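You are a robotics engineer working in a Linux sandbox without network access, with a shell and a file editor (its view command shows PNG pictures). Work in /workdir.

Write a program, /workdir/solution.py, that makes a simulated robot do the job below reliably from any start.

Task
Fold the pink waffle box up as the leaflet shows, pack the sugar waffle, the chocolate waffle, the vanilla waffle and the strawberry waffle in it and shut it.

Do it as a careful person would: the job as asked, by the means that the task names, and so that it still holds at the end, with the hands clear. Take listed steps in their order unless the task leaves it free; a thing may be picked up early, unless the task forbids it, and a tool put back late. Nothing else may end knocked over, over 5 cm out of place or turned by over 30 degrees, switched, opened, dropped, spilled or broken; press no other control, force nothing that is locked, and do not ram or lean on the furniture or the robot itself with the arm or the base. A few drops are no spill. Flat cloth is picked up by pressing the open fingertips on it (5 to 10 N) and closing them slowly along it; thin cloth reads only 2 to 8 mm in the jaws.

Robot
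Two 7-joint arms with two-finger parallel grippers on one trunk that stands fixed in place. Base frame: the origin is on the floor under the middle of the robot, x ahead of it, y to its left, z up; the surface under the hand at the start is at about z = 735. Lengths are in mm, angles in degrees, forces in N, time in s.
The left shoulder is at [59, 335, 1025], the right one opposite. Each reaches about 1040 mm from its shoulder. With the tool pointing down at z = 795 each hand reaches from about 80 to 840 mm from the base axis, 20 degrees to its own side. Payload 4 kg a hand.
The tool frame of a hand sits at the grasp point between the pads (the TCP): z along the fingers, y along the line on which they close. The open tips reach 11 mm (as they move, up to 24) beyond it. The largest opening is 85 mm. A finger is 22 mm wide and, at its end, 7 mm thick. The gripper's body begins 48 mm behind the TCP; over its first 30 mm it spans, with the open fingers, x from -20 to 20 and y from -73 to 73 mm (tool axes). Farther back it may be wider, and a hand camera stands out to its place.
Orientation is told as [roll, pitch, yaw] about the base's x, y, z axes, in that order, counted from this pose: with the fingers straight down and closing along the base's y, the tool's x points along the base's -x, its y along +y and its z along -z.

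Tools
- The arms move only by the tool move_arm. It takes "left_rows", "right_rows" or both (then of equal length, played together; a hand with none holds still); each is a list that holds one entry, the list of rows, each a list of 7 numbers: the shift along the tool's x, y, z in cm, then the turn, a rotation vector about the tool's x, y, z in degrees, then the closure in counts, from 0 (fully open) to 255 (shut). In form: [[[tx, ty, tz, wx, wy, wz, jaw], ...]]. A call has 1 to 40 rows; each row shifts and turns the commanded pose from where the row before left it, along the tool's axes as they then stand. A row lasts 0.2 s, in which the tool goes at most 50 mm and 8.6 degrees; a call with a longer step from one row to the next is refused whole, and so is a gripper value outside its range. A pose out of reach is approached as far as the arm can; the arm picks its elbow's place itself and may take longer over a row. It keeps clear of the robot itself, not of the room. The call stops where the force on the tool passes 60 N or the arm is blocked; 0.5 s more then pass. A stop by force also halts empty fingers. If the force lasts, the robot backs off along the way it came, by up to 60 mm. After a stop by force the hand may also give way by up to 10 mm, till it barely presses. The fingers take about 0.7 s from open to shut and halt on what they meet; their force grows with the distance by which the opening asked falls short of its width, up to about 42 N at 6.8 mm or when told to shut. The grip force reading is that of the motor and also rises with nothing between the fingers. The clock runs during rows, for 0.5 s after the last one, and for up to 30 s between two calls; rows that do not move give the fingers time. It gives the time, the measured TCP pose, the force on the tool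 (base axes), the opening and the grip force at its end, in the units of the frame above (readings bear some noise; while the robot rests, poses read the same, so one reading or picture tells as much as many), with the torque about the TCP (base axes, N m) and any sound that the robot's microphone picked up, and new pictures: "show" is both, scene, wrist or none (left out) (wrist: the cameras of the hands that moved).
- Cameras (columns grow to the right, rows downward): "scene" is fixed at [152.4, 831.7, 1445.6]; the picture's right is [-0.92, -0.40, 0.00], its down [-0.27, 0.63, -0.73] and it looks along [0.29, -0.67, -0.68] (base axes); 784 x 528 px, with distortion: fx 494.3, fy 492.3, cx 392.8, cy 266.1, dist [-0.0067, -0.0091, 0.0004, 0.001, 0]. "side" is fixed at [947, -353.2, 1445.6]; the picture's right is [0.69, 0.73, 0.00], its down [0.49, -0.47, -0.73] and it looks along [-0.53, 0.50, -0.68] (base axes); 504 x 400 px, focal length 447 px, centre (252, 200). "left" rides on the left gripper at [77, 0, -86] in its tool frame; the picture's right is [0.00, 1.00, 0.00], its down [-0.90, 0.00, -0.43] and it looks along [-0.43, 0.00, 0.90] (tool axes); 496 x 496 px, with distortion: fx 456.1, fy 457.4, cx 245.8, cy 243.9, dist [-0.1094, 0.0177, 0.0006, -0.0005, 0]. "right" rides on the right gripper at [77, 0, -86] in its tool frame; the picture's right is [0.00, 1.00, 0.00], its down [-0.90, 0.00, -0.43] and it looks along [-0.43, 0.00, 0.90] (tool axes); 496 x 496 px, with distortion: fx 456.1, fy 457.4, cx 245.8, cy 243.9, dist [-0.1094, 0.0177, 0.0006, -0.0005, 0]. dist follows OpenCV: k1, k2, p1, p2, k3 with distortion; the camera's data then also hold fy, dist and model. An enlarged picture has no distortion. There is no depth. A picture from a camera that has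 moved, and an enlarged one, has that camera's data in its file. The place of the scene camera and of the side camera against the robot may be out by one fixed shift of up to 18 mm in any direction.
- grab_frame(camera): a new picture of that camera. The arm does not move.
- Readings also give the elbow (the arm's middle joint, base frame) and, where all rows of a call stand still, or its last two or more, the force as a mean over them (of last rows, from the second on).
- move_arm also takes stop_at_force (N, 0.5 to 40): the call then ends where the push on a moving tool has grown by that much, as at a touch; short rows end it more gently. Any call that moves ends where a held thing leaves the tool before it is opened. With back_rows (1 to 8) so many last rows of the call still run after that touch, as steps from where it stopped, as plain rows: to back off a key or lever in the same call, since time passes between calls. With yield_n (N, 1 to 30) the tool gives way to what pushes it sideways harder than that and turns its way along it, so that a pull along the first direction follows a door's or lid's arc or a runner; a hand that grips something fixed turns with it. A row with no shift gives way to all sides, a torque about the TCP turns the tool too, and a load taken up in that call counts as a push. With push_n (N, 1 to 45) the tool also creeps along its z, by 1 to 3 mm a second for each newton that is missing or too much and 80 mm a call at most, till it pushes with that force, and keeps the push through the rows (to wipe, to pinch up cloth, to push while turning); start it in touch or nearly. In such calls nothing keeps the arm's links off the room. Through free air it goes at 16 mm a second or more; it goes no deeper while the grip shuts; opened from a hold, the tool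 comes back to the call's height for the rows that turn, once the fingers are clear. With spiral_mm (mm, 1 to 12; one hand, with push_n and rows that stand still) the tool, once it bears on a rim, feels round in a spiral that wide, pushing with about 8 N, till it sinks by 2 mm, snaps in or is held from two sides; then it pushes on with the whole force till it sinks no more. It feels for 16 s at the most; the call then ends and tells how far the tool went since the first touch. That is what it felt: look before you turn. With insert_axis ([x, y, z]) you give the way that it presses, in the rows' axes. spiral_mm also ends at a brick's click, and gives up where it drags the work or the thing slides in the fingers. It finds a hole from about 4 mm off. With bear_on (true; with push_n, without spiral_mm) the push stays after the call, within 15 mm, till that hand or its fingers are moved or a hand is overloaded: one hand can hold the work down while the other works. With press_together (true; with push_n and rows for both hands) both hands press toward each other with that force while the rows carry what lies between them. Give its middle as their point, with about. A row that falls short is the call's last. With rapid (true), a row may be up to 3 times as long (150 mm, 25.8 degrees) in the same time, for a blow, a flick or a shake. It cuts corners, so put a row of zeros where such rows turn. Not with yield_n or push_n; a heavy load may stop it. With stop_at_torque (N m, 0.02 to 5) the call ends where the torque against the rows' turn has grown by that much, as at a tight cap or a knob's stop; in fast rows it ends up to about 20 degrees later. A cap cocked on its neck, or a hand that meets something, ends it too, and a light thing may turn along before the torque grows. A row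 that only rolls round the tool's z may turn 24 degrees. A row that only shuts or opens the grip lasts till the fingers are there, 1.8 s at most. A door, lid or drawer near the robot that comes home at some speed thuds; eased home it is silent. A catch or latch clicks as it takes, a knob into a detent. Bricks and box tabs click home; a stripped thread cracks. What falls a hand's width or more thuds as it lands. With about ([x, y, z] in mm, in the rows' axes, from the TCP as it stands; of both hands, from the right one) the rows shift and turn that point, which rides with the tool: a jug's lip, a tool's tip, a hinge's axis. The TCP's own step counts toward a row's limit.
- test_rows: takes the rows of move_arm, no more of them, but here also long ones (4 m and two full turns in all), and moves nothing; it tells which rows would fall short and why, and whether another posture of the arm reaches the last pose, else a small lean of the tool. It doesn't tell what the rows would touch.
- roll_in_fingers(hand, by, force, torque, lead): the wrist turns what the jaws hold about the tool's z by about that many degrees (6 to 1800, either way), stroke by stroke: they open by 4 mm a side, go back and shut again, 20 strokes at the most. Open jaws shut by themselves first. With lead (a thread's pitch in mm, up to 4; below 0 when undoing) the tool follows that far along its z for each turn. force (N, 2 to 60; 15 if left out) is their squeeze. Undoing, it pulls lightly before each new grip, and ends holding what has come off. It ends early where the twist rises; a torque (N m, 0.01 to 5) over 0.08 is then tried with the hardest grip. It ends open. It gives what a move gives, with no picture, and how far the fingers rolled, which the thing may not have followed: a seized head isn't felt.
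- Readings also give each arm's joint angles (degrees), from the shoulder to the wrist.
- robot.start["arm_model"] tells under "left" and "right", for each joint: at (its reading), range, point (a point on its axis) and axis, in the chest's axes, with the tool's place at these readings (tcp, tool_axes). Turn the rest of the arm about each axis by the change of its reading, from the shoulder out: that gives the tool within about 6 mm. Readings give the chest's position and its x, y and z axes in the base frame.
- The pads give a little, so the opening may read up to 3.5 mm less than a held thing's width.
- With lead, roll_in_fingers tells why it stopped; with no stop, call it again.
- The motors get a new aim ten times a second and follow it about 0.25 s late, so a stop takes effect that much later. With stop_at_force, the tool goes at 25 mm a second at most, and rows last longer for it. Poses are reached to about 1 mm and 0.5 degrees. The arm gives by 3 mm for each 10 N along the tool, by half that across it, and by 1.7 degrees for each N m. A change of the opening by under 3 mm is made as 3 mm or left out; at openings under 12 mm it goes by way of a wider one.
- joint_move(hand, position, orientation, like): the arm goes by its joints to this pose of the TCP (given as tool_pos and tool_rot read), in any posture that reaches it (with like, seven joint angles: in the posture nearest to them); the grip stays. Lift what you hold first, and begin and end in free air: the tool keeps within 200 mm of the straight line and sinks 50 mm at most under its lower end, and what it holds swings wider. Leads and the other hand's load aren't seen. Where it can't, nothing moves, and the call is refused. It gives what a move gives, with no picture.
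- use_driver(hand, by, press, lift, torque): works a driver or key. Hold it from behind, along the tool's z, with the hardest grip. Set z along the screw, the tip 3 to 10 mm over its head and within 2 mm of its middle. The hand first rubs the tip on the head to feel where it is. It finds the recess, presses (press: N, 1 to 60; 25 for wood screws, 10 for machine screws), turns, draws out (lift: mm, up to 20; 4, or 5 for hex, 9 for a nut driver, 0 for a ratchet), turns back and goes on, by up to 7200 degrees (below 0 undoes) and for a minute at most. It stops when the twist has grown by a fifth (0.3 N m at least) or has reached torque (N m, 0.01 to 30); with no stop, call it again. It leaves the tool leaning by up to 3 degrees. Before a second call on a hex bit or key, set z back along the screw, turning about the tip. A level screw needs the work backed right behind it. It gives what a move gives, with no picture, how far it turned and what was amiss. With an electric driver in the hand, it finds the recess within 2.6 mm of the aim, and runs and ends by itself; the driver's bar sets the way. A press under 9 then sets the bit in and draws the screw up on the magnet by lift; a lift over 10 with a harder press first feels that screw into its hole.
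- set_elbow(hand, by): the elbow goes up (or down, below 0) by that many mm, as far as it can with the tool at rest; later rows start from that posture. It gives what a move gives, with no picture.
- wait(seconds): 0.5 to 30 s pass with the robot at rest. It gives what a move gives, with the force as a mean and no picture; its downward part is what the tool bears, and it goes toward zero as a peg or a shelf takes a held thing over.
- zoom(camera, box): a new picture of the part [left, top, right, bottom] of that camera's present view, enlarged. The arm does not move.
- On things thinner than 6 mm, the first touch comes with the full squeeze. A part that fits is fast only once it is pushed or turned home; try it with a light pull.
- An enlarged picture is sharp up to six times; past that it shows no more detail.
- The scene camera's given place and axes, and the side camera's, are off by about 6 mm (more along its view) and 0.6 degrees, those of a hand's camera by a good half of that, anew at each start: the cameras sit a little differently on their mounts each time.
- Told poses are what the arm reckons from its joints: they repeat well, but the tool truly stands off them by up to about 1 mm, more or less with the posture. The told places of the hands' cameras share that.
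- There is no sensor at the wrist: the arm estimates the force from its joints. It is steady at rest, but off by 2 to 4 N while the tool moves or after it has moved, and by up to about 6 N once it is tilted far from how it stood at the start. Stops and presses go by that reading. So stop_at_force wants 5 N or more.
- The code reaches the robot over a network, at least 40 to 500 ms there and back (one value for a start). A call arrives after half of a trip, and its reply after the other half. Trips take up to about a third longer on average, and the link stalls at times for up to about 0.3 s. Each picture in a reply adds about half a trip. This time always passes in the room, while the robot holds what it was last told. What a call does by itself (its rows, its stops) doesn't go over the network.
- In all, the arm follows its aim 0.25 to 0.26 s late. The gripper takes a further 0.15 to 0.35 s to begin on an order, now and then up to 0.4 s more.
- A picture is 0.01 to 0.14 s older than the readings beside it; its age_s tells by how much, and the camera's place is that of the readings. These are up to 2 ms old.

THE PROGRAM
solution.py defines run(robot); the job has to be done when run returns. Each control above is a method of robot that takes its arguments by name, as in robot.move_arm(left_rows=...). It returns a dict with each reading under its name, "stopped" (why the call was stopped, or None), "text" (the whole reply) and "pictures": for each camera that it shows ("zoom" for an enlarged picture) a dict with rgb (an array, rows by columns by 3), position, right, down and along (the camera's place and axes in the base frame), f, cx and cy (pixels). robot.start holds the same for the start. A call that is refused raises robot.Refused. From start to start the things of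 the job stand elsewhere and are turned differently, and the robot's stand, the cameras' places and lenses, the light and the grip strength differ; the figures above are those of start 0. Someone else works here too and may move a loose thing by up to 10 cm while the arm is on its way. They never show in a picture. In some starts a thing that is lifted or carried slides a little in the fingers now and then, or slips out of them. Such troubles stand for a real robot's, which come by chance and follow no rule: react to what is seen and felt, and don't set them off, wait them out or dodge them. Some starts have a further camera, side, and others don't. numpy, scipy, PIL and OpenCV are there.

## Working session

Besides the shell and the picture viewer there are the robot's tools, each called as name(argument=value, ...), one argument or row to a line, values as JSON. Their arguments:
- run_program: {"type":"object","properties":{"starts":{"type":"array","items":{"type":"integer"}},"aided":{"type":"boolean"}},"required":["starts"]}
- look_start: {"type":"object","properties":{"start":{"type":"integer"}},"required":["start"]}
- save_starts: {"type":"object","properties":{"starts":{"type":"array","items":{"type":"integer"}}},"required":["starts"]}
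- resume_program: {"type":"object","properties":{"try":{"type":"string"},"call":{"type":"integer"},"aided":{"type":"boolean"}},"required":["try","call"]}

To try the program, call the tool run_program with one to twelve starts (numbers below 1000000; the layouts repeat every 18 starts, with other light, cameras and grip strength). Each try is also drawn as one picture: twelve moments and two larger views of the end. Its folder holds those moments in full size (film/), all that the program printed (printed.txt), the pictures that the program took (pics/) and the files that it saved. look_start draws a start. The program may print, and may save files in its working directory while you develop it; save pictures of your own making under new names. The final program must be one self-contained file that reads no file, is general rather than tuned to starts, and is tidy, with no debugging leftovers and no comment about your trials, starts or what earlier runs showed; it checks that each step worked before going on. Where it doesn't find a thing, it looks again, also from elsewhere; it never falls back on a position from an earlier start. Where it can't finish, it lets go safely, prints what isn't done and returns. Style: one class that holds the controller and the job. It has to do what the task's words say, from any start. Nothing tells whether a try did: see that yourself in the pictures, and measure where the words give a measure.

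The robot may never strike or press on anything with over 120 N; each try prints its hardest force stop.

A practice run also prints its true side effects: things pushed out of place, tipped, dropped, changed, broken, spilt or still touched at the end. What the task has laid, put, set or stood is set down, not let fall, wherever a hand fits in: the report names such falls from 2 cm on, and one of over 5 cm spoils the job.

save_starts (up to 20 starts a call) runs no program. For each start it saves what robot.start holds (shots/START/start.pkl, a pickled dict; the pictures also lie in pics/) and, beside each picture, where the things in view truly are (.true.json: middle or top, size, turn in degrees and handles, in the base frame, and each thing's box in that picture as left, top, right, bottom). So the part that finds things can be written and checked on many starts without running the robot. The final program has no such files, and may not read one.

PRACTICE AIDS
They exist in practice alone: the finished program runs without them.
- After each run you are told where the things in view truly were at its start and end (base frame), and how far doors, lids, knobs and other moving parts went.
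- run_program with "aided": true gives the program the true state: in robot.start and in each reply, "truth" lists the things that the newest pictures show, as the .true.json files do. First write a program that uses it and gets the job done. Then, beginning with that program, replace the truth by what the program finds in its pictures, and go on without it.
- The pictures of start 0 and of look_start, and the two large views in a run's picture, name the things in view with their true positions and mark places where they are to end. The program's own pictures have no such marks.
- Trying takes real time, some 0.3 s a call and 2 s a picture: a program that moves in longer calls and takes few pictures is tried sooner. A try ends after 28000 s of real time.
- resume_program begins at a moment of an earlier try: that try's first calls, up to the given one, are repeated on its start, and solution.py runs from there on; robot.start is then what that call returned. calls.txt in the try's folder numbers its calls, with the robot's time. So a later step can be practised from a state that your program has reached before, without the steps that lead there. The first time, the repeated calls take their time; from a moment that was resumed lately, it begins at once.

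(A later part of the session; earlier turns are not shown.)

run_program(
  starts=[1013,1014,1015,1016,1017],
  aided=true,
)

```text
start 1013: the program ran to its end; ended at 715 s after 464 calls; force stops 0; side effects: chocolate waffle was let fall 5 cm into its place; picture: runs/046_start1013/film.png
truly, at the start (base frame, mm): pink waffle box middle [349.0, 253.0, 736.0], turned -7.0 degrees; sugar waffle middle [437.0, -159.0, 749.0], turned 56.0 degrees; pink waffle box inside top [350.0, 255.0, 737.0], turned -7.0 degrees; chocolate waffle middle [376.0, -114.0, 749.0], turned 51.0 degrees; vanilla waffle middle [369.0, -251.0, 749.0], turned 53.0 degrees; strawberry waffle middle [308.0, -206.0, 749.0], turned 57.0 degrees; pink waffle box right side middle [479.0, 237.0, 736.0], turned to 0.0 degrees (shut 90.0, open 0.0); waffle tray middle [372.0, -182.0, 741.0], turned -36.0 degrees; pink waffle box right front ear middle [465.0, 126.0, 736.0], turned to -0.0 degrees (shut 90.0, open 0.0); pink waffle box right back ear middle [492.0, 345.0, 736.0], turned to 0.0 degrees (shut 90.0, open 0.0); waffle box leaflet middle [739.0, 102.0, 868.0], turned -87.0 degrees; pink waffle box front wall middle [335.0, 144.0, 736.0], turned to -0.0 degrees (shut 90.0, open 0.0); pink waffle box back wall middle [363.0, 362.0, 736.0], turned to -0.0 degrees (shut 90.0, open 0.0); pink waffle box wall top middle [332.0, 117.0, 736.0], turned to -0.0 degrees (shut 90.0, open 0.0); pink waffle box inner wall middle [329.0, 91.0, 736.0], turned to -0.0 degrees (shut 90.0, open 0.0); pink waffle box right lid wing middle [497.0, 455.0, 736.0], turned to 0.0 degrees (shut 90.0, open 0.0)
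truly, at the end (base frame, mm): pink waffle box inside top [494.0, 86.0, 737.0], turned 0.0 degrees; pink waffle box wall top middle [494.0, 1.0, 785.0], turned to 83.3 degrees (shut 90.0, open 0.0); pink waffle box front wall middle [494.0, -1.0, 761.0], turned to 89.4 degrees (shut 90.0, open 0.0); pink waffle box inner wall middle [494.0, 5.0, 762.0], turned to 95.8 degrees (shut 90.0, open 0.0); pink waffle box lid flap middle [494.0, 9.0, 758.0], turned to 85.1 degrees (shut 90.0, open 0.0); pink waffle box lid middle [494.0, 91.0, 782.0], turned to 94.7 degrees (shut 90.0, open 0.0); pink waffle box left lid wing middle [392.0, 88.0, 762.0], turned to 89.8 degrees (shut 90.0, open 0.0); pink waffle box right lid wing middle [597.0, 88.0, 762.0], turned to 89.4 degrees (shut 90.0, open 0.0); pink waffle box left side middle [388.0, 85.0, 761.0], turned to 89.6 degrees (shut 90.0, open 0.0); pink waffle box right side middle [601.0, 84.0, 761.0], turned to 89.6 degrees (shut 90.0, open 0.0); pink waffle box back wall middle [494.0, 171.0, 761.0], turned to 87.6 degrees (shut 90.0, open 0.0); waffle tray middle [372.0, -182.0, 741.0], turned -36.0 degrees; waffle box leaflet middle [739.0, 102.0, 868.0], turned -87.0 degrees
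truly, parts that move: pink waffle box right side turns from 90 (shut) to 0 (open) degrees: 0 at the start, 0 to 137.9 on the way, 89.6 at the end; pink waffle box right front ear turns from 90 (shut) to 0 (open) degrees: -0 at the start, -4.5 to 145.4 on the way, 89.6 at the end; pink waffle box right back ear turns from 90 (shut) to 0 (open) degrees: 0 at the start, -4.4 to 149.1 on the way, 89.4 at the end; pink waffle box front wall turns from 90 (shut) to 0 (open) degrees: -0 at the start, -0 to 90.8 on the way, 89.4 at the end; pink waffle box back wall turns from 90 (shut) to 0 (open) degrees: -0 at the start, -0.1 to 90.5 on the way, 87.6 at the end; pink waffle box wall top turns from 90 (shut) to 0 (open) degrees: -0 at the start, -0 to 99.6 on the way, 83.3 at the end; pink waffle box inner wall turns from 90 (shut) to 0 (open) degrees: -0 at the start, -0 to 107.5 on the way, 95.8 at the end; pink waffle box right lid wing turns from 90 (shut) to 0 (open) degrees: 0 at the start, 0 to 152.5 on the way, 89.4 at the end
Trying again: the right hand did not get to its place.
ALL DONE, clicks 2

start 1014: the program ran to its end; ended at 775 s after 460 calls; force stops 0; side effects: none; picture: runs/046_start1014/film.png
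truly, at the start (base frame, mm): pink waffle box middle [450.0, 194.0, 736.0], turned -23.0 degrees; sugar waffle middle [549.0, -71.0, 749.0], turned 112.0 degrees; pink waffle box inside top [450.0, 195.0, 737.0], turned -23.0 degrees; chocolate waffle middle [478.0, -97.0, 749.0], turned 107.0 degrees; vanilla waffle middle [589.0, -178.0, 749.0], turned 109.0 degrees; strawberry waffle middle [518.0, -204.0, 749.0], turned 113.0 degrees; waffle tray middle [534.0, -138.0, 741.0], turned 20.0 degrees; pink waffle box right side middle [570.0, 143.0, 736.0], turned to 0.0 degrees (shut 90.0, open 0.0); pink waffle box back wall middle [493.0, 295.0, 736.0], turned to -0.0 degrees (shut 90.0, open 0.0); pink waffle box right back ear middle [613.0, 243.0, 736.0], turned to 0.0 degrees (shut 90.0, open 0.0); pink waffle box front wall middle [407.0, 93.0, 736.0], turned to -0.0 degrees (shut 90.0, open 0.0); pink waffle box right front ear middle [526.0, 40.0, 736.0], turned to -0.0 degrees (shut 90.0, open 0.0); pink waffle box wall top middle [396.0, 68.0, 736.0], turned to -0.0 degrees (shut 90.0, open 0.0); pink waffle box left side middle [330.0, 245.0, 736.0], turned to 0.0 degrees (shut 90.0, open 0.0); pink waffle box lid middle [534.0, 392.0, 736.0], turned to 0.0 degrees (shut 90.0, open 0.0); pink waffle box left back ear middle [373.0, 345.0, 736.0], turned to 0.0 degrees (shut 90.0, open 0.0)
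truly, at the end (base frame, mm): pink waffle box middle [486.0, 124.0, 736.0], turned 1.0 degrees; pink waffle box inside top [486.0, 125.0, 737.0], turned 1.0 degrees; pink waffle box wall top middle [488.0, 41.0, 785.0], turned to 84.0 degrees (shut 90.0, open 0.0); pink waffle box front wall middle [488.0, 38.0, 761.0], turned to 89.4 degrees (shut 90.0, open 0.0); pink waffle box inner wall middle [488.0, 44.0, 762.0], turned to 95.1 degrees (shut 90.0, open 0.0); pink waffle box lid flap middle [487.0, 48.0, 758.0], turned to 85.1 degrees (shut 90.0, open 0.0); pink waffle box lid middle [486.0, 130.0, 782.0], turned to 94.7 degrees (shut 90.0, open 0.0); pink waffle box right lid wing middle [589.0, 129.0, 762.0], turned to 90.2 degrees (shut 90.0, open 0.0); pink waffle box left lid wing middle [385.0, 126.0, 762.0], turned to 91.2 degrees (shut 90.0, open 0.0); pink waffle box right side middle [593.0, 125.0, 761.0], turned to 89.9 degrees (shut 90.0, open 0.0); pink waffle box left side middle [380.0, 122.0, 761.0], turned to 89.6 degrees (shut 90.0, open 0.0); pink waffle box back wall middle [485.0, 210.0, 761.0], turned to 87.6 degrees (shut 90.0, open 0.0); waffle tray middle [533.0, -138.0, 741.0], turned 20.0 degrees; waffle box leaflet middle [830.0, 238.0, 868.0], turned -94.0 degrees
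truly, parts that move: pink waffle box right side turns from 90 (shut) to 0 (open) degrees: 0 at the start, 0 to 139.4 on the way, 89.9 at the end; pink waffle box back wall turns from 90 (shut) to 0 (open) degrees: -0 at the start, -0.1 to 90.5 on the way, 87.6 at the end; pink waffle box right back ear turns from 90 (shut) to 0 (open) degrees: 0 at the start, -7.3 to 147.3 on the way, 89.4 at the end; pink waffle box front wall turns from 90 (shut) to 0 (open) degrees: -0 at the start, -0 to 90.5 on the way, 89.4 at the end; pink waffle box right front ear turns from 90 (shut) to 0 (open) degrees: -0 at the start, -7.3 to 144.4 on the way, 89.6 at the end; pink waffle box wall top turns from 90 (shut) to 0 (open) degrees: -0 at the start, -0 to 99.7 on the way, 84 at the end; pink waffle box left side turns from 90 (shut) to 0 (open) degrees: 0 at the start, 0 to 140.1 on the way, 89.6 at the end; pink waffle box lid turns from 90 (shut) to 0 (open) degrees: 0 at the start, -0.4 to 94.7 on the way, 94.7 at the end
Trying again: the strawberry waffle has slipped.
ALL DONE, clicks 2

start 1015: the program ran to its end; ended at 928 s after 542 calls; force stops 0; side effects: none; picture: runs/046_start1015/film.png
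truly, at the start (base frame, mm): pink waffle box middle [417.0, 228.0, 736.0], turned 9.0 degrees; sugar waffle middle [411.0, -136.0, 749.0], turned 164.0 degrees; pink waffle box inside top [417.0, 229.0, 737.0], turned 9.0 degrees; chocolate waffle middle [388.0, -208.0, 749.0], turned 159.0 degrees; vanilla waffle middle [520.0, -170.0, 749.0], turned 161.0 degrees; strawberry waffle middle [497.0, -242.0, 749.0], turned 165.0 degrees; waffle tray middle [454.0, -189.0, 741.0], turned 72.0 degrees; pink waffle box front wall middle [434.0, 119.0, 736.0], turned to -0.0 degrees (shut 90.0, open 0.0); pink waffle box wall top middle [438.0, 92.0, 736.0], turned to -0.0 degrees (shut 90.0, open 0.0); pink waffle box inner wall middle [442.0, 66.0, 736.0], turned to -0.0 degrees (shut 90.0, open 0.0); pink waffle box left side middle [288.0, 208.0, 736.0], turned to 0.0 degrees (shut 90.0, open 0.0); pink waffle box right side middle [546.0, 247.0, 736.0], turned to 0.0 degrees (shut 90.0, open 0.0); pink waffle box left front ear middle [305.0, 97.0, 736.0], turned to -0.0 degrees (shut 90.0, open 0.0); pink waffle box back wall middle [400.0, 336.0, 736.0], turned to -0.0 degrees (shut 90.0, open 0.0); pink waffle box right front ear middle [563.0, 137.0, 736.0], turned to -0.0 degrees (shut 90.0, open 0.0); pink waffle box left back ear middle [272.0, 316.0, 736.0], turned to 0.0 degrees (shut 90.0, open 0.0)
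truly, at the end (base frame, mm): pink waffle box middle [482.0, 36.0, 736.0], turned 0.0 degrees; pink waffle box inside top [482.0, 38.0, 737.0], turned 0.0 degrees; pink waffle box wall top middle [482.0, -47.0, 785.0], turned to 83.8 degrees (shut 90.0, open 0.0); pink waffle box front wall middle [482.0, -49.0, 761.0], turned to 89.4 degrees (shut 90.0, open 0.0); pink waffle box inner wall middle [482.0, -43.0, 762.0], turned to 95.3 degrees (shut 90.0, open 0.0); pink waffle box lid flap middle [482.0, -39.0, 758.0], turned to 85.1 degrees (shut 90.0, open 0.0); pink waffle box lid middle [482.0, 43.0, 782.0], turned to 94.7 degrees (shut 90.0, open 0.0); waffle tray middle [454.0, -189.0, 741.0], turned 72.0 degrees; pink waffle box right lid wing middle [584.0, 40.0, 762.0], turned to 89.7 degrees (shut 90.0, open 0.0); pink waffle box left lid wing middle [380.0, 40.0, 762.0], turned to 90.6 degrees (shut 90.0, open 0.0); pink waffle box right side middle [588.0, 37.0, 761.0], turned to 89.7 degrees (shut 90.0, open 0.0); pink waffle box left side middle [376.0, 36.0, 761.0], turned to 89.6 degrees (shut 90.0, open 0.0); pink waffle box back wall middle [482.0, 123.0, 761.0], turned to 87.6 degrees (shut 90.0, open 0.0); waffle box leaflet middle [794.0, 197.0, 868.0], turned -77.0 degrees
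truly, parts that move: pink waffle box front wall turns from 90 (shut) to 0 (open) degrees: -0 at the start, -0 to 90.5 on the way, 89.4 at the end; pink waffle box wall top turns from 90 (shut) to 0 (open) degrees: -0 at the start, -0 to 99.9 on the way, 83.8 at the end; pink waffle box inner wall turns from 90 (shut) to 0 (open) degrees: -0 at the start, -0 to 108.2 on the way, 95.3 at the end; pink waffle box left side turns from 90 (shut) to 0 (open) degrees: 0 at the start, 0 to 139.6 on the way, 89.6 at the end; pink waffle box right side turns from 90 (shut) to 0 (open) degrees: 0 at the start, 0 to 139.5 on the way, 89.7 at the end; pink waffle box left front ear turns from 90 (shut) to 0 (open) degrees: -0 at the start, -7.9 to 145 on the way, 89.6 at the end; pink waffle box back wall turns from 90 (shut) to 0 (open) degrees: -0 at the start, -0 to 90.5 on the way, 87.6 at the end; pink waffle box right front ear turns from 90 (shut) to 0 (open) degrees: -0 at the start, -7.7 to 146.2 on the way, 89.6 at the end
TROUBLE the lid would not fold

start 1016: the program ran to its end; ended at 642 s after 431 calls; force stops 0; side effects: none; picture: runs/046_start1016/film.png
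truly, at the start (base frame, mm): pink waffle box middle [407.0, 234.0, 736.0], turned -18.0 degrees; sugar waffle middle [494.0, -220.0, 749.0], turned -43.0 degrees; pink waffle box inside top [408.0, 236.0, 737.0], turned -18.0 degrees; chocolate waffle middle [548.0, -166.0, 749.0], turned -48.0 degrees; vanilla waffle middle [413.0, -140.0, 749.0], turned -46.0 degrees; strawberry waffle middle [467.0, -85.0, 749.0], turned -42.0 degrees; pink waffle box right side middle [531.0, 193.0, 736.0], turned to 0.0 degrees (shut 90.0, open 0.0); pink waffle box right front ear middle [496.0, 87.0, 736.0], turned to -0.0 degrees (shut 90.0, open 0.0); waffle tray middle [481.0, -153.0, 741.0], turned -135.0 degrees; pink waffle box front wall middle [373.0, 130.0, 736.0], turned to -0.0 degrees (shut 90.0, open 0.0); pink waffle box right back ear middle [565.0, 297.0, 736.0], turned to 0.0 degrees (shut 90.0, open 0.0); pink waffle box wall top middle [364.0, 104.0, 736.0], turned to -0.0 degrees (shut 90.0, open 0.0); pink waffle box inner wall middle [356.0, 79.0, 736.0], turned to -0.0 degrees (shut 90.0, open 0.0); waffle box leaflet middle [787.0, 79.0, 868.0], turned -96.0 degrees; pink waffle box back wall middle [442.0, 339.0, 736.0], turned to -0.0 degrees (shut 90.0, open 0.0); pink waffle box right lid wing middle [591.0, 404.0, 736.0], turned to 0.0 degrees (shut 90.0, open 0.0)
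truly, at the end (base frame, mm): pink waffle box middle [482.0, 110.0, 736.0], turned -3.0 degrees; pink waffle box inside top [482.0, 111.0, 737.0], turned -3.0 degrees; pink waffle box wall top middle [477.0, 27.0, 785.0], turned to 83.9 degrees (shut 90.0, open 0.0); pink waffle box front wall middle [477.0, 24.0, 761.0], turned to 89.4 degrees (shut 90.0, open 0.0); pink waffle box inner wall middle [478.0, 30.0, 762.0], turned to 95.2 degrees (shut 90.0, open 0.0); pink waffle box lid flap middle [478.0, 34.0, 758.0], turned to 85.1 degrees (shut 90.0, open 0.0); pink waffle box lid middle [482.0, 116.0, 782.0], turned to 94.7 degrees (shut 90.0, open 0.0); pink waffle box left lid wing middle [380.0, 119.0, 762.0], turned to 90.0 degrees (shut 90.0, open 0.0); pink waffle box right lid wing middle [584.0, 108.0, 762.0], turned to 90.0 degrees (shut 90.0, open 0.0); pink waffle box left side middle [376.0, 115.0, 761.0], turned to 89.6 degrees (shut 90.0, open 0.0); pink waffle box back wall middle [487.0, 196.0, 761.0], turned to 87.6 degrees (shut 90.0, open 0.0); pink waffle box right side middle [588.0, 104.0, 761.0], turned to 89.6 degrees (shut 90.0, open 0.0); waffle tray middle [480.0, -153.0, 741.0], turned -135.0 degrees; waffle box leaflet middle [787.0, 79.0, 868.0], turned -96.0 degrees
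truly, parts that move: pink waffle box right side turns from 90 (shut) to 0 (open) degrees: 0 at the start, 0 to 138.8 on the way, 89.6 at the end; pink waffle box right front ear turns from 90 (shut) to 0 (open) degrees: -0 at the start, -6.3 to 146.2 on the way, 89.6 at the end; pink waffle box front wall turns from 90 (shut) to 0 (open) degrees: -0 at the start, -0 to 90.5 on the way, 89.4 at the end; pink waffle box right back ear turns from 90 (shut) to 0 (open) degrees: 0 at the start, -6.3 to 149.1 on the way, 89.4 at the end; pink waffle box wall top turns from 90 (shut) to 0 (open) degrees: -0 at the start, -0 to 98.9 on the way, 83.9 at the end; pink waffle box inner wall turns from 90 (shut) to 0 (open) degrees: -0 at the start, -0 to 108.1 on the way, 95.2 at the end; pink waffle box back wall turns from 90 (shut) to 0 (open) degrees: -0 at the start, -0.2 to 90.5 on the way, 87.6 at the end; pink waffle box right lid wing turns from 90 (shut) to 0 (open) degrees: 0 at the start, 0 to 154.4 on the way, 90 at the end
ALL DONE, clicks 2

start 1017: the program ran to its end; ended at 744 s after 478 calls; force stops 0; side effects: none; picture: runs/046_start1017/film.png
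truly, at the start (base frame, mm): pink waffle box middle [389.0, 276.0, 736.0], turned -5.0 degrees; sugar waffle middle [453.0, -195.0, 749.0], turned -25.0 degrees; pink waffle box inside top [389.0, 277.0, 737.0], turned -5.0 degrees; chocolate waffle middle [487.0, -127.0, 749.0], turned -30.0 degrees; vanilla waffle middle [351.0, -143.0, 749.0], turned -28.0 degrees; strawberry waffle middle [385.0, -75.0, 749.0], turned -24.0 degrees; waffle tray middle [419.0, -135.0, 741.0], turned -117.0 degrees; pink waffle box right side middle [519.0, 264.0, 736.0], turned to 0.0 degrees (shut 90.0, open 0.0); pink waffle box right front ear middle [509.0, 152.0, 736.0], turned to -0.0 degrees (shut 90.0, open 0.0); waffle box leaflet middle [737.0, 289.0, 868.0], turned -95.0 degrees; pink waffle box right back ear middle [529.0, 373.0, 736.0], turned to 0.0 degrees (shut 90.0, open 0.0); pink waffle box front wall middle [379.0, 166.0, 736.0], turned to -0.0 degrees (shut 90.0, open 0.0); pink waffle box back wall middle [400.0, 385.0, 736.0], turned to -0.0 degrees (shut 90.0, open 0.0); pink waffle box wall top middle [376.0, 139.0, 736.0], turned to -0.0 degrees (shut 90.0, open 0.0); pink waffle box inner wall middle [374.0, 113.0, 736.0], turned to -0.0 degrees (shut 90.0, open 0.0); pink waffle box left side middle [259.0, 288.0, 736.0], turned to 0.0 degrees (shut 90.0, open 0.0)
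truly, at the end (base frame, mm): pink waffle box inside top [493.0, 100.0, 737.0], turned 0.0 degrees; pink waffle box wall top middle [493.0, 15.0, 785.0], turned to 83.2 degrees (shut 90.0, open 0.0); pink waffle box front wall middle [493.0, 13.0, 761.0], turned to 89.5 degrees (shut 90.0, open 0.0); pink waffle box inner wall middle [493.0, 19.0, 762.0], turned to 95.9 degrees (shut 90.0, open 0.0); pink waffle box lid flap middle [493.0, 23.0, 758.0], turned to 85.1 degrees (shut 90.0, open 0.0); pink waffle box lid middle [493.0, 105.0, 782.0], turned to 94.6 degrees (shut 90.0, open 0.0); pink waffle box left lid wing middle [391.0, 103.0, 762.0], turned to 91.2 degrees (shut 90.0, open 0.0); pink waffle box right lid wing middle [596.0, 101.0, 762.0], turned to 90.0 degrees (shut 90.0, open 0.0); pink waffle box left side middle [387.0, 99.0, 761.0], turned to 89.6 degrees (shut 90.0, open 0.0); pink waffle box right side middle [600.0, 98.0, 761.0], turned to 90.0 degrees (shut 90.0, open 0.0); pink waffle box back wall middle [494.0, 185.0, 761.0], turned to 87.6 degrees (shut 90.0, open 0.0); waffle tray middle [419.0, -135.0, 741.0], turned -117.0 degrees; pink waffle box left back ear middle [414.0, 182.0, 761.0], turned to 89.5 degrees (shut 90.0, open 0.0); waffle box leaflet middle [737.0, 289.0, 868.0], turned -95.0 degrees
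truly, parts that move: pink waffle box right side turns from 90 (shut) to 0 (open) degrees: 0 at the start, 0 to 139.3 on the way, 90 at the end; pink waffle box right front ear turns from 90 (shut) to 0 (open) degrees: -0 at the start, -7.2 to 145.7 on the way, 89.6 at the end; pink waffle box right back ear turns from 90 (shut) to 0 (open) degrees: 0 at the start, -7.2 to 148.5 on the way, 89.4 at the end; pink waffle box front wall turns from 90 (shut) to 0 (open) degrees: -0 at the start, -0 to 90.6 on the way, 89.5 at the end; pink waffle box back wall turns from 90 (shut) to 0 (open) degrees: -0 at the start, -0.2 to 90.5 on the way, 87.6 at the end; pink waffle box wall top turns from 90 (shut) to 0 (open) degrees: -0 at the start, -0 to 96.6 on the way, 83.2 at the end; pink waffle box inner wall turns from 90 (shut) to 0 (open) degrees: -0 at the start, -0 to 107.5 on the way, 95.9 at the end; pink waffle box left side turns from 90 (shut) to 0 (open) degrees: 0 at the start, 0 to 137.8 on the way, 89.6 at the end
ALL DONE, clicks 2
```

```bash
cd /workdir; for s in 1013 1014; do echo "=== $s"; awk '/MARK back wall/{f=1} /MARK packing/{f=0} f' runs/046_start$s/log.txt | cut -c1-200 | sed -e 's/ q \[.*\] gap[0-9]*//' | grep -v '^==' | head -90; done
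```

```text
=== 1013
@@ MARK back wall call 295 clock 498.1
STEP packing box [493.3  83.8  -0. ] margin [25.1]
#296 502s r tip [  0.  -24.2 180.7] lag [-0.  -1.5 -0.2] att [-90   0 -25] F [ 1.4 -0.7 -0.9] w85.0 g0.1 
   waffles
#298 504s r tip [-120.3 -289.2  221.5] lag [-0.2 -1.6 -1. ] att [-90   0 -25] F [ 0.6  0.2 -1.1] w85.0 g0.0 
   waffles stra [ 307.4 -206.    56.7] err [-0.6 -0.  -0.3] suga [ 436.3 -159.6   55.6] err [-0.7 -0.6 -0.4] vani [ 368.7 -251.3   52.7] err [-0.3 -0.3 -0.3] choc [ 375.  -114.    50.7] err [-1.  -0. 
    waffle box leaflet [555.3 -43.3   0.6] true ([739.0, 102.0], -87.0)
#300 507s r tip [ -56.1 -243.1   74.4] lag [-0.9 -0.4 -1.2] att [-124    0    0] F [-0.   0.9  0.9] w68.2 g0.1 
   waffles suga [ 435.9 -159.9   55.7] err [-1.1 -0.9 -0.3] choc [ 387.3 -125.3   50. ] err [ 11.3 -11.3  -1. ] vani [ 387.6 -225.6   50.4] err [18.6 25.4 -2.6]
#302 509s r tip [ -57.2 -244.    37.4] lag [-0.1  0.2 -1.2] att [-124    0    0] F [0.3 0.4 0.1] w68.2 g0.0 
   waffles suga [ 435.9 -159.9   55.6] err [-1.1 -0.9 -0.4]
#304 511s r tip [ -57.2 -244.    19.7] lag [-0.1  0.2 -1.5] att [-124    0    0] F [0.5 0.  0.3] w68.2 g0.1 
#305 512s r tip [ -57.2 -244.    16.9] lag [-0.1  0.2 -1.6] att [-124    0    0] F [0.3 0.  0.4] w56.3 g0.0 
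#306 513s r tip [ -57.4 -244.1   16.1] lag [ 0.1  0.2 -1.9] att [-124    0    0] F [0.3 0.  1.6] w50.8 g2.5 
#308 515s r tip [ -56.8 -243.3   71.9] lag [-0.5 -0.6 -1.7] att [-124    0    0] F [ 1.   0.4 -1. ] w50.8 g2.4 
#309 520s r tip [46.5 41.  69.8] lag [-0.5 -1.1  0.4] att [0 0 0] F [ 0.4 -0.8  0.2] w50.8 g1.6 
   waffles suga [536.  123.4   1. ] err [-2.  -0.6  1. ]
#315 522s r tip [49.7 40.3 37.4] lag [-0.4 -0.  -0.2] att [-1  0  0] F [0.3 0.7 0.2] w50.8 g2.6 
#316 524s r tip [49.8 40.8 14. ] lag [-0.5 -0.5 -1.8] att [-1  0  0] F [ 0.2 -0.9  4. ] w51.1 g3.3 
#317 526s r tip [49.3 40.4 13.1] lag [-0.  -0.1  0.5] att [-1  0  0] F [1.1 0.7 0.4] w58.1 g0.1 
#318 527s r tip [49.7 40.9 83.9] lag [-0.4 -0.6 -0.3] att [-1  0  0] F [ 0.5  0.9 -0.9] w58.1 g0.1 
#319 530s r tip [  0.4 -25.3 180.3] lag [-0.5 -0.3  0.1] att [-90   0 -25] F [1.1 0.1 0.1] w84.7 g0.0 
   waffles suga [540.3 124.  179. ] err [-0.7 -1.   0. ]
#321 533s r tip [-120.1 -288.9  221.8] lag [-0.7 -1.9 -1.4] att [-90   0 -25] F [0.9 0.1 0.1] w84.7 g0.1 
   waffles stra [ 307.4 -206.    56.6] err [-0.6 -0.  -0.4] vani [ 368.7 -251.3   52.7] err [-0.3 -0.3 -0.3] choc [ 375.3 -114.    50.7] err [-0.7 -0.  -0.3]
#323 536s r tip [-118.1 -197.5   74.3] lag [-0.  -0.5 -1.2] att [-129    0    0] F [-0.2 -0.3  0.6] w67.9 g0.0 
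   waffles choc [ 374.6 -114.7   50.4] err [-1.4 -0.7 -0.6] stra [ 325.3 -180.3   55.4] err [17.3 25.7 -1.6]
#325 538s r tip [-118.5 -198.4   37. ] lag [-0.3 -0.3 -0.9] att [-129    0    0] F [ 0.3 -0.2  0.4] w67.9 g0.1 
   waffles choc [ 374.2 -115.    50.7] err [-1.8 -1.  -0.3]
#327 540s r tip [-118.2 -198.5   18.9] lag [-0.6 -0.2 -0.8] att [-129    0    0] F [-0.9 -0.1  0.1] w67.9 g0.1 
#328 541s r tip [-118.2 -198.5   16.3] lag [-0.6 -0.2 -1.1] att [-129    0    0] F [-0.6  0.   0.2] w56.0 g0.0 
#329 542s r tip [-118.2 -198.5   15.8] lag [-0.6 -0.2 -1.6] att [-129    0    0] F [-0.7  0.   0.7] w50.8 g3.8 
#331 544s r tip [-118.1 -198.7   71.5] lag [-0.7 -0.  -1.4] att [-129    0    0] F [ 0.8  0.5 -0.5] w50.4 g2.8 
#332 549s r tip [-45.3  40.5  69.4] lag [-0.7 -0.6  0.7] att [0 0 0] F [ 0.9 -0.  -0.7] w50.4 g2.8 
   waffles choc [441.6 123.9  -1. ] err [-5.4 -0.1 -1. ]
#338 552s r tip [-39.3  40.6  36.9] lag [-1.  -0.5 -0.1] att [1 0 0] F [0.3 1.5 1.1] w48.6 g0.1 STOP stopped in row 3 (right hand): the held thing left the tool;
#339 554s r tip [-39.4  41.4  21.6] lag [-0.8 -1.2 -9.7] att [1 0 0] F [-0.9 -0.1  2.9] w49.3 g0.4 touch
#340 555s r tip [-39.8  39.5  22.2] lag [0.3 1.8 1.2] att [1 0 0] F [0.5 0.5 0.5] w58.4 g0.1 
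#341 556s r tip [-39.6  39.4  92.3] lag [0.1 1.9 1. ] att [1 0 0] F [ 0.4  1.1 -1.4] w58.1 g0.1 
#342 560s r tip [ -0.4 -26.6 179.3] lag [0.3 1.  1.2] att [-90   0 -25] F [ 1.2 -1.3 -0.4] w85.0 g0.1 
   waffles suga [540.6 124.   -1. ] err [-0.4 -1.   0. ] choc [454.9 117.7   1.4] err [-1.1 -1.3  0.4]
#344 563s r tip [-122.5 -291.1  220.5] lag [0.2 0.5 0. ] att [-90   0 -25] F [ 1.2  0.1 -0.8] w85.0 g0.0 
   waffles stra [ 307.1 -206.    56.6] err [-0.9 -0.  -0.4] vani [ 368.4 -251.6   52.4] err [-0.6 -0.6 -0.6]
#346 565s r tip [-127.6 -335.7   72.9] lag [0.8 0.4 0.2] att [-128    0    0] F [ 0.6 -0.2  1.2] w67.9 g0.0 
   waffles vani [ 368.4 -251.6   52.7] err [-0.6 -0.6 -0.3] stra [ 308.4 -207.9   58.7] err [ 0.4 -1.9  1.7]
#348 567s r tip [-127.9 -336.    36.4] lag [ 1.1  0.7 -0.3] att [-128    0    0] F [ 0.4 -0.7  0.8] w67.9 g0.0 
   waffles vani [ 368.4 -251.6   52.7] err [-0.6 -0.6 -0.3]
#350 569s r tip [-127.8 -335.9   17.4] lag [1.  0.6 0.7] att [-128    0    0] F [0.  0.8 0.7] w67.9 g0.0 
#351 570s r tip [-127.7 -335.9   14.5] lag [0.9 0.6 0.7] att [-128    0    0] F [0.  0.8 0.7] w56.0 g0.0 
#352 572s r tip [-127.7 -335.9   13.8] lag [0.9 0.6 0.8] att [-128    0    0] F [0.4 1.  0.2] w53.2 g1.1 STOP stopped in row 1 (right hand): the held thing left 
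#353 573s r tip [-127.1 -335.3   14.4] lag [ 0.3 -0.  -0.4] att [-128    0    0] F [-0.2  0.6  0.6] w50.0 g3.4 
#355 575s r tip [-127.3 -335.2   70.6] lag [ 0.5 -0.1 -0.6] att [-128    0    0] F [-0.1  0.  -0.9] w50.0 g3.0 
#356 580s r tip [ 45.5 -26.9  70.2] lag [ 0.5 -0.1 -0.2] att [0 0 0] F [ 0.5  1.1 -0.7] w50.0 g3.3 
   waffles vani [537.1  56.2   0.3] err [-0.9 -0.8  0.3]
#362 582s r tip [ 48.7 -26.4  41.2] lag [0.5 0.3 0.3] att [0 0 0] F [ 0.5  1.  -0.2] w50.0 g2.8 
#363 584s r tip [ 48.9 -25.9  16.2] lag [ 0.3 -0.2  0.3] att [0 0 0] F [ 0.6  0.2 -0.3] w50.0 g2.9 
#364 586s r tip [ 49.1 -26.1  17.7] lag [0.1 0.  0.4] att [0 0 0] F [0.5 0.2 0.1] w58.1 g0.0 
#365 587s r tip [ 48.9 -26.4  88.5] lag [ 0.3  0.3 -0.4] att [0 0 0] F [ 0.7 -0.6  0.3] w58.1 g0.0 
#366 590s r tip [ -0.6 -25.3 180. ] lag [ 0.6 -0.2  0.4] att [-90   0 -25] F [ 1.7  0.3 -1. ] w84.7 g0.0 
   waffles vani [539.2  57.2  -0.3] err [-0.8 -0.8 -0.3] suga [540.5 124.2  -0.7] err [-0.5 -0.8  0.3] choc [454.5 117.9   1.6] err [-1.5 -1.1  0.6]
#368 593s r tip [-121.3 -290.5  220.6] lag [ 0.4 -0.2 -0.2] att [-90   0 -25] F [ 1.5 -0.6 -0.9] w84.7 g0.0 
   waffles stra [ 307.4 -206.6   56.7] err [-0.6 -0.6 -0.3]
#370 596s r tip [-186.5 -291.3   73. ] lag [0.3 0.9 0.1] att [-123    0    0] F [1.  0.8 0.1] w67.9 g0.0 
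   waffles stra [ 307.4 -206.2   56.4] err [-0.6 -0.2 -0.6]
#372 597s r tip [-187.1 -290.8   36.1] lag [ 0.9  0.8 -0. ] att [-123    0    0] F [0.5 0.3 0. ] w67.9 g0.1 
   waffles stra [ 307.1 -206.2   56.7] err [-0.9 -0.2 -0.3]
#374 599s r tip [-186.9 -290.4   18.1] lag [ 0.6  0.4 -0. ] att [-123    0    0] F [0.1 0.9 0.3] w67.9 g0.0 
#375 601s r tip [-186.7 -290.3   15.2] lag [ 0.4  0.3 -0. ] att [-124    0    0] F [-0.  -0.4  0.3] w56.0 g0.1 
#376 602s r tip [-186.5 -290.2   14.7] lag [ 0.2  0.3 -0.7] att [-124    0    0] F [-0.4 -0.7  4.8] w50.0 g7.8 
#378 604s r tip [-186.7 -290.5   15.1] lag [0.4 0.5 0.2] att [-124    0    0] F [ 1.6 -0.2  0.1] w56.7 g0.0 
#379 606s r tip [-186.7 -290.4   14.4] lag [ 0.4  0.4 -0.2] att [-124    0    0] F [ 1.5 -0.2  1.2] w51.1 g3.2 
#381 608s r tip [-186.4 -290.    70.7] lag [ 0.1 -0.  -0.5] att [-124    0    0] F [-0.2 -0.3 -0.9] w51.1 g2.1 
#382 610s r tip [-145.2 -213.7   73.3] lag [ 99.2 186.5  -3.3] att [-87   0   1] F [0.3 0.8 0.4] w49.7 g0.0 STOP stopped in row 6 (right hand): the held thing le
PRINT Trying again: the right hand did not get to its place.
#383 612s l tip [  2.3 225.5 239.5] lag [-0.1 -0.2 -0.7] att [90  0 25] F [-1.4 -0.3 -0.6] w85.0 g0.2 
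#384 612s l tip [  2.3 225.5 239.5] lag [-0.1 -0.2 -0.7] att [90  0 25] F [-1.5 -0.2 -0.6] w85.0 g0.1 
#385 614s r tip [-145.1 -213.2   76.3] lag [0. 0. 0.] att [-87   0   0] F [0.1 1.5 0. ] w61.6 g0.0 
#386 614s r tip [-145.3 -213.4   91.6] lag [0.2 0.2 0.5] att [-87   0   0] F [-0.  -0.7  0.2] w61.6 g0.1 
#387 616s l tip [ -0.  225.4 241. ] lag [ 0.   0.2 -0.5] att [90  0 25] F [ 0.2 -0.  -1.1] w85.0 g0.0 
#388 618s r tip [   0.1 -114.4  225.8] lag [-0.   0.4  0.6] att [-90   0 -35] F [ 1.8 -1.5 -0.9] w85.0 g0.0 
#389 620s l tip [ -0.  225.8 240.5] lag [ 0.  -0.2  0. ] att [90  0 25] F [-0.5 -0.5 -0.6] w85.0 g0.1 
#390 622s r tip [  -0.1 -114.5  226.7] lag [ 0.1  0.5 -0.3] att [-90   0 -35] F [ 1.9 -0.3  0. ] w85.0 g0.1 
#391 624s l tip [ -0.1 225.7 240.5] lag [ 0.1 -0.1  0. ] att [90  0 25] F [-1.1 -0.3 -1.2] w85.0 g0.0 
#392 625s r tip [   0.2 -113.4  225.9] lag [-0.2 -0.5  0.6] att [-90   0 -36] F [ 0.6 -1.7 -0.7] w85.0 g0.1 
    waffle box leaflet [645.3 103.3   2.2] true ([739.0, 102.0], -87.0)
#397 628s r tip [ -0.1 -24.6 181. ] lag [ 0.1 -1.  -0.5] att [-90   0 -25] F [ 1.1  0.2 -0.9] w85.0 g0.0 
   waffles vani [539.3  57.2   0. ] err [-0.7 -0.8  0. ] suga [540.6 124.2 179. ] err [-0.4 -0.8  0. ] choc [454.7 118.1   1.6] err [-1.3 -0.9  0.6]
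#399 631s r tip [-144.9 -238.   219.6] lag [ 0.1 -0.8  0.9] att [-90   0 -25] F [ 1.5  0.2 -1.1] w85.0 g0.1 
   waffles stra [ 335.1 -167.3   64.7] err [-0.9 -0.3 -0.3]
#401 633s r tip [-158.1 -249.8   72.7] lag [-0.1 -1.   0.5] att [-115    0    0] F [0.2 0.4 0.2] w68.2 g0.1 
=== 1014
@@ MARK back wall call 293 clock 538.2
STEP packing box [487.2 123.    0.6] margin [10.4]
#294 543s r tip [ -0.3 -24.4 180.4] lag [ 0.  -1.2  0.1] att [-91   0 -25] F [-0.5  1.2  0.5] w85.2 g0.0 
   waffles
#296 546s r tip [  42.6 -287.2  222.5] lag [ 0.6 -0.5 -2. ] att [-91   0 -25] F [ 0.4  2.1 -0.2] w85.2 g0.0 
   waffles vani [ 588.  -180.4  109.3] err [-1.  -2.4  0.3] stra [ 516.7 -206.4  113. ] err [-1.3 -2.4  0. ] suga [548.3 -73.  111.9] err [-0.7 -2.  -0.1] choc [476.3 -99.1 107.3] err [-1.7 -2.1  0.3]
#298 548s r tip [  58.9 -196.4   74.1] lag [ 0.2 -0.3 -0.8] att [-69   0   0] F [-0.1  0.2  0. ] w68.5 g0.1 
   waffles suga [549.9 -74.  112.4] err [ 0.9 -3.   0.4] vani [489.3 -81.3 107.7] err [-99.7  96.7  -1.3]
#300 550s r tip [  60.7 -198.3   36.8] lag [ 0.   0.6 -0.5] att [-68   0   0] F [-1.5  0.4  0.6] w68.5 g0.2 
   waffles suga [549.6 -74.  112.1] err [ 0.6 -3.   0.1]
#302 553s r tip [  60.8 -198.4   19. ] lag [-0.2  0.7 -0.7] att [-68   0   0] F [-1.3  0.3  0.3] w68.5 g0.0 
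#303 554s r tip [  61.1 -198.4   16.3] lag [-0.4  0.7 -1. ] att [-68   0   0] F [-1.2  0.4  0.4] w56.5 g0.3 
#304 555s r tip [  60.8 -198.3   15.4] lag [-0.1  0.6 -1.3] att [-68   0   0] F [-1.2  0.3  1.6] w50.5 g2.4 
#306 558s r tip [  60.5 -197.7   71.3] lag [ 0.2  0.  -1.2] att [-68   0   0] F [-1.8 -0.7 -0.7] w50.5 g2.0 
#307 561s r tip [47.4 39.8 70. ] lag [-1.3  0.2  0.1] att [0 0 0] F [ 0.1 -0.  -0.1] w50.5 g2.4 
   waffles suga [529.6 162.2   1.6] err [-0.4 -1.8  0.6]
#313 565s r tip [50.3 40.3 36.3] lag [-1.1  0.8  0.8] att [-1  0  0] F [-0.1 -0.9 -1.3] w50.5 g1.4 STOP stopped in row 3 (right hand): the held thing left the to
#314 568s r tip [49.7 41.6 14.7] lag [-0.4 -0.4 -2.5] att [-1  0  0] F [0.2 0.3 2.3] w50.8 g3.0 
#315 569s r tip [48.7 40.8 12.5] lag [0.5 0.3 1. ] att [-1  0  0] F [-0.2  0.3 -0.4] w57.5 g0.0 
#316 571s r tip [49.3 40.1 82.6] lag [-0.1  1.   0.9] att [-1  0  0] F [-0.8  0.1  1. ] w57.5 g0.1 
#317 574s r tip [  0.5 -26.1 180. ] lag [-0.8  0.6  0.5] att [-91   0 -25] F [-0.7  1.6  0.7] w85.2 g0.0 
   waffles suga [532.1 163.1  -0.7] err [-0.9 -1.9  0.3]
#319 578s r tip [  42.6 -288.5  219.2] lag [-0.1  0.   1.3] att [-91   0 -25] F [0.8 1.7 0.2] w85.2 g0.1 
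   waffles vani [ 588.3 -180.7  109.3] err [-0.7 -2.7  0.3] stra [ 517.  -206.7  113. ] err [-1.  -2.7  0. ] choc [476.3 -99.4 107.6] err [-1.7 -2.4  0.6]
#321 580s r tip [ -13.  -222.9   72.5] lag [-0.7  0.   0.8] att [-73   0   0] F [-0.2  0.8 -0.4] w68.5 g0.0 
   waffles choc [ 478.  -100.7  107.7] err [ 0.  -3.7  0.7]
#323 582s r tip [ -11.7 -224.4   35.5] lag [-0.3  0.2  0.8] att [-73   0   0] F [-0.9 -0.4  1.7] w68.5 g0.0 
   waffles choc [ 478.3 -100.7  107.7] err [ 0.3 -3.7  0.7]
#325 585s r tip [ -11.7 -223.8   18. ] lag [-0.3 -0.4  0.3] att [-73   0   0] F [-0.6  0.4  0. ] w68.5 g0.0 
#326 587s r tip [ -11.7 -224.2   15.2] lag [-0.4  0.   0.1] att [-73   0   0] F [-0.4  0.6 -0.2] w56.5 g0.1 
#327 588s r tip [ -11.5 -224.    14.8] lag [-0.6 -0.2 -0.7] att [-73   0   0] F [-0.4  0.6  1.3] w50.5 g2.0 
#329 591s r tip [ -12.1 -224.2   70.3] lag [ 0.   0.  -0.2] att [-73   0   0] F [-1.5  0.9 -0.9] w50.5 g1.9 
#330 594s r tip [-45.3  40.6  69.9] lag [-0.8 -0.6  0.2] att [0 0 0] F [-0.5 -0.7  0.6] w50.5 g2.0 
   waffles choc [439.2 162.5   0.7] err [ 1.2 -1.5 -0.3]
#336 598s r tip [-43.6  40.9  37.2] lag [-0.7 -0.3 -0.1] att [0 0 0] F [-0.6 -0.3  0. ] w50.5 g2.0 
#337 600s r tip [-43.4  41.2  13.1] lag [-0.9 -0.6 -0.9] att [0 0 0] F [ 0.3 -0.7  2.5] w50.8 g2.3 
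#338 601s r tip [-43.9  40.9  13.4] lag [-0.4 -0.3  0.3] att [0 0 0] F [-0.1  0.   0.4] w58.5 g0.1 
#339 602s r tip [-43.5  40.3  83.6] lag [-0.7  0.3  0.1] att [0 0 0] F [-0.7  0.4 -0.8] w58.5 g0.1 
#340 606s r tip [ -0.4 -25.4 180.7] lag [ 0.  -0.2 -0.2] att [-91   0 -25] F [ 0.2  0.1 -0.3] w85.2 g0.1 
   waffles suga [532.3 163.1  -0.4] err [-0.7 -1.9  0.6] choc [439.4 161.8   0.3] err [-1.6 -2.2 -0.7]
#342 609s r tip [  41.7 -289.2  220.8] lag [-0.5  0.5 -0.3] att [-91   0 -25] F [-0.8  2.1  0. ] w85.2 g0.0 
   waffles stra [ 516.7 -206.7  113. ] err [-1.3 -2.7  0. ] vani [ 588.  -180.4  109.3] err [-1.  -2.4  0.3]
#344 612s r tip [  96.4 -305.1   72.6] lag [-0.8 -0.5  0.7] att [-71   0   0] F [-1.1 -0.3  1.2] w68.5 g0.1 
   waffles vani [ 589.  -181.1  109.3] err [ 0.  -3.1  0.3] stra [ 519.3 -207.7  113.9] err [ 1.3 -3.7  0.9]
#346 614s r tip [  97.1 -306.5   35.7] lag [-0.5  0.2  0.6] att [-71   0   0] F [-1.1 -0.1  0.9] w68.5 g0.0 
   waffles vani [ 589.  -180.8  109.3] err [ 0.  -2.8  0.3]
#348 616s r tip [  97.1 -305.9   18.3] lag [-0.4 -0.4 -0. ] att [-71   0   0] F [-1.  -1.1  0.9] w68.5 g0.0 
#349 618s r tip [  97.2 -305.9   15.6] lag [-0.5 -0.4 -0.3] att [-71   0   0] F [-1.  -1.1  0.9] w56.5 g0.0 
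#350 620s r tip [  97.2 -305.9   14.7] lag [-0.5 -0.4 -0.4] att [-71   0   0] F [-1.  -1.   1.1] w51.5 g3.9 STOP stopped in row 1 (right hand): the held thing le
#351 621s r tip [  97.2 -306.    14.7] lag [-0.5 -0.3 -0.5] att [-71   0   0] F [-1.1 -1.   1.4] w50.8 g2.0 
#353 623s r tip [  96.7 -306.7   69.9] lag [-0.1  0.4  0.3] att [-71   0   0] F [-1.3 -0.1 -0.8] w50.8 g1.7 
#354 627s r tip [ 46.4 -26.8  69.9] lag [-0.4 -0.2  0.3] att [0 0 0] F [-0.9 -0.2 -0.9] w50.8 g1.8 
   waffles vani [532.7  96.7   0.7] err [ 0.7 -1.3 -0.3]
#360 630s r tip [ 47.8 -25.8  41.3] lag [-0.1 -0.5  0.4] att [0 0 0] F [-0.5 -0.3  0.6] w50.8 g2.3 
#361 633s r tip [ 48.2 -26.4  15.6] lag [-0.5  0.1  1.1] att [0 0 0] F [-0.9 -0.4  0.1] w50.8 g1.2 
#362 634s r tip [ 48.5 -26.7  17.9] lag [-0.7  0.4  0.4] att [0 0 0] F [-0.8 -0.3  0.4] w58.8 g0.0 
#363 635s r tip [ 48.1 -26.9  88. ] lag [-0.4  0.6  0.2] att [0 0 0] F [-1.   0.4 -0.8] w58.5 g0.0 
#364 639s r tip [  0.3 -25.9 180.9] lag [-0.6  0.3 -0.4] att [-91   0 -25] F [0.  0.9 0. ] w85.2 g0.2 
   waffles vani [532.4  95.5   0.3] err [-0.6 -2.5 -0.7] suga [532.1 162.9  -0.7] err [-0.9 -2.1  0.3] choc [439.4 161.8   0.3] err [-1.6 -2.2 -0.7]
#366 642s r tip [  42.6 -288.5  220.4] lag [0.1 0.2 0.1] att [-91   0 -25] F [ 0.2 -0.2 -0.2] w85.2 g0.0 
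   waffles stra [ 517.  -206.4  113. ] err [-1.  -2.4  0. ]
    waffle tray [ 533.3 -138.7   20.4] true ([533.0, -138.0], 20.0)
#368 645s r tip [  26.1 -330.7   73.1] lag [-0.2  0.5  0.2] att [-68   0   0] F [ 0.1 -0.4  0.8] w68.5 g0.1 
   waffles stra [ 517.7 -206.8  113. ] err [-0.3 -2.8  0. ]
#370 647s r tip [  26.7 -330.4   35.8] lag [-0.1 -0.2  0.5] att [-68   0   0] F [-1.  -0.9  1.5] w68.5 g0.1 
   waffles stra [ 518.  -207.1  113.3] err [ 0.  -3.1  0.3]
#372 649s r tip [  26.8 -330.8   18. ] lag [-0.2  0.2  0.3] att [-68   0   0] F [-0.5 -0.5  0.5] w68.5 g0.0 
#373 650s r tip [  26.9 -331.    15.3] lag [-0.3  0.3 -0. ] att [-68   0   0] F [-0.4 -0.5  0.6] w56.5 g0.2 
#374 652s r tip [  27.2 -330.5   14.4] lag [-0.5 -0.1 -0.3] att [-68   0   0] F [-0.4 -0.6  1.5] w50.5 g2.2 
#376 655s r tip [  27.1 -330.7   69.9] lag [-0.4  0.1 -0. ] att [-68   0   0] F [-1.3 -0.4 -0.1] w49.2 g0.1 STOP stopped in row 3 (right hand): the held thing le
PRINT Trying again: the strawberry waffle has slipped.
#377 656s l tip [  1.1 224.7 239. ] lag [-0.3  0.1 -1.2] att [89  0 25] F [ 0.8  0.3 -1.7] w85.2 g0.2 
#378 657s l tip [  1.  224.7 239. ] lag [-0.2  0.1 -1.2] att [89  0 25] F [ 0.8  0.4 -1.7] w85.2 g0.0 
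#379 659s r tip [  27.  -330.8   72.4] lag [0. 0. 0.] att [-68   0   0] F [-1.4 -0.4 -0.1] w61.2 g0.0 
#380 660s r tip [  26.5 -330.8   92.5] lag [ 0.5  0.1 -0.5] att [-68   0   0] F [-0.4 -0.2  0.2] w61.2 g0.1 
#381 661s l tip [  0.2 225.3 242. ] lag [-0.2  0.3 -1.5] att [90  0 25] F [ 1.2 -0.5 -1.7] w85.2 g0.1 
#382 663s r tip [  -0.3 -113.7  226.9] lag [ 0.3 -0.3 -0.5] att [-90   0 -35] F [ 1.3  1.  -0.2] w85.2 g0.1 
#383 666s l tip [ -0.5 225.5 240.2] lag [0.4 0.1 0.3] att [90  0 25] F [ 0.9 -0.8 -0.8] w85.2 g0.0 
#384 667s r tip [   0.1 -114.2  226.6] lag [-0.1  0.1 -0.2] att [-90   0 -35] F [ 1.2  1.9 -0.4] w85.2 g0.2 
#385 669s l tip [  0.4 225.6 240.3] lag [-0.5  0.   0.2] att [90  0 25] F [ 0.8 -0.5 -1.1] w85.2 g0.0 
#386 670s r tip [   0.4 -114.4  226.5] lag [-0.4  0.4  0. ] att [-90   0 -35] F [ 0.9  2.  -0.2] w85.2 g0.1 
#391 674s r tip [ -1.1 -25.1 181. ] lag [ 0.8 -0.5 -0.5] att [-91   0 -25] F [ 0.4  1.  -0.4] w85.2 g0.0 
   waffles vani [532.4  95.5   0.3] err [-0.6 -2.5 -0.7] suga [532.1 163.1  -0.7] err [-0.9 -1.9  0.3] choc [439.1 161.8   1. ] err [-1.9 -2.2  0. ]
#393 677s r tip [  26.2 -356.1  220.5] lag [0.4 0.2 0. ] att [-91   0 -25] F [-0.7  2.1  0.4] w85.2 g0.0 
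   waffles stra [ 516.8 -204.3  113. ] err [-1.2 -2.3  0. ]
#395 680s r tip [  24.7 -327.7   72.8] lag [ 0.8 -0.   0.5] att [-67   0   0] F [-1.3 -0.3  0.4] w68.5 g0.0 
   waffles stra [ 518.1 -205.   113. ] err [ 0.1 -3.   0. ]
#397 682s r tip [  25.3 -327.9   36.2] lag [ 1.5 -0.5  0.1] att [-67   0   0] F [-1.1  1.3  1.9] w68.5 g0.1 
   waffles stra [ 518.1 -205.3  113.6] err [ 0.1 -3.3  0.6]
#399 684s r tip [  25.3 -328.2   17.8] lag [ 1.5 -0.2  0.5] att [-67   0   0] F [0.2 0.8 1.8] w68.5 g0.1 
```

```bash
cd /workdir; awk '/MARK packing/{f=1} f' runs/046_start1015/log.txt | grep '^==' | cut -c1-250
```

```text
== #401 lid ok=True box [482.3  41.7   0.8] err [0.3 0.8 0.1] len 2880 wood [1 0 0 3] rim=90/83.7 iwa=90/95.4 cpu0.5
== #408 lid ok=True box [482.4  41.7   0.8] err [0.4 0.8 0.2] len 2650 wood [2 0 0 3] rim=90/83.7 iwa=90/95.4 cpu0.5
== #434 lid ok=True box [482.3  43.1   0.9] err [0.5 0.7 0.1] len 2840 wood [ 0  0  1 11] rim=90/83.7 iwa=90/95.4 bwa=90/87.6 lid=82/94.7 cpu0.8
== #439 lid ok=True box [482.   42.7   0.7] err [ 0.2  0.3 -0. ] len 1885 wood [ 0  0  0 11] rim=90/83.7 iwa=90/95.4 lid=82/94.7 cpu0.5
== #446 lid ok=True box [482.1  41.7   0.5] err [ 0.3 -0.7 -0.3] len 1815 wood [ 0  0  0 11] rim=90/83.7 iwa=90/95.4 lid=82/94.6 cpu0.5
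== #470 lid ok=True box [482.4  41.2   0.8] err [0.6 0.2 0.3] len 2950 wood [ 0  0  2 11] rim=90/83.7 iwa=90/95.4 bwa=90/87.6 lid=81/94.7 cpu0.9
== #475 lid ok=True box [482.1  41.    0.6] err [0.3 0.  0.1] len 1960 wood [ 0  0  4 11] rim=90/83.7 iwa=90/95.4 lid=81/94.7 cpu0.5
== #482 lid ok=True box [482.1  40.2   0.4] err [ 0.3 -0.8 -0.1] len 1760 wood [ 0  0  1 11] rim=90/83.8 iwa=90/95.4 lid=81/94.6 cpu0.5
== #506 lid ok=True box [482.5  39.5   0.6] err [0.7 0.5 0.1] len 2910 wood [ 0  0  3 11] rim=90/83.8 iwa=90/95.4 bwa=90/87.6 lid=83/94.6 cpu0.9
== #511 lid ok=True box [482.1  38.9   0.3] err [ 0.3 -0.1 -0.2] len 1835 wood [ 0  0  1 10] rim=90/83.8 iwa=90/95.4 lid=83/94.6 cpu0.5
== #518 lid ok=True box [482.3  38.2   0.2] err [ 0.5 -0.8 -0.2] len 1795 wood [ 0  0  2 11] rim=90/83.8 iwa=90/95.4 lid=83/94.6 cpu0.5
== #542 lid ok=True box [482.8  36.8   0.3] err [0.8 0.4 0.1] len 2820 wood [ 0  0  0 11] rim=90/83.8 iwa=90/95.3 bwa=90/87.6 lid=82/94.7 cpu0.9
```

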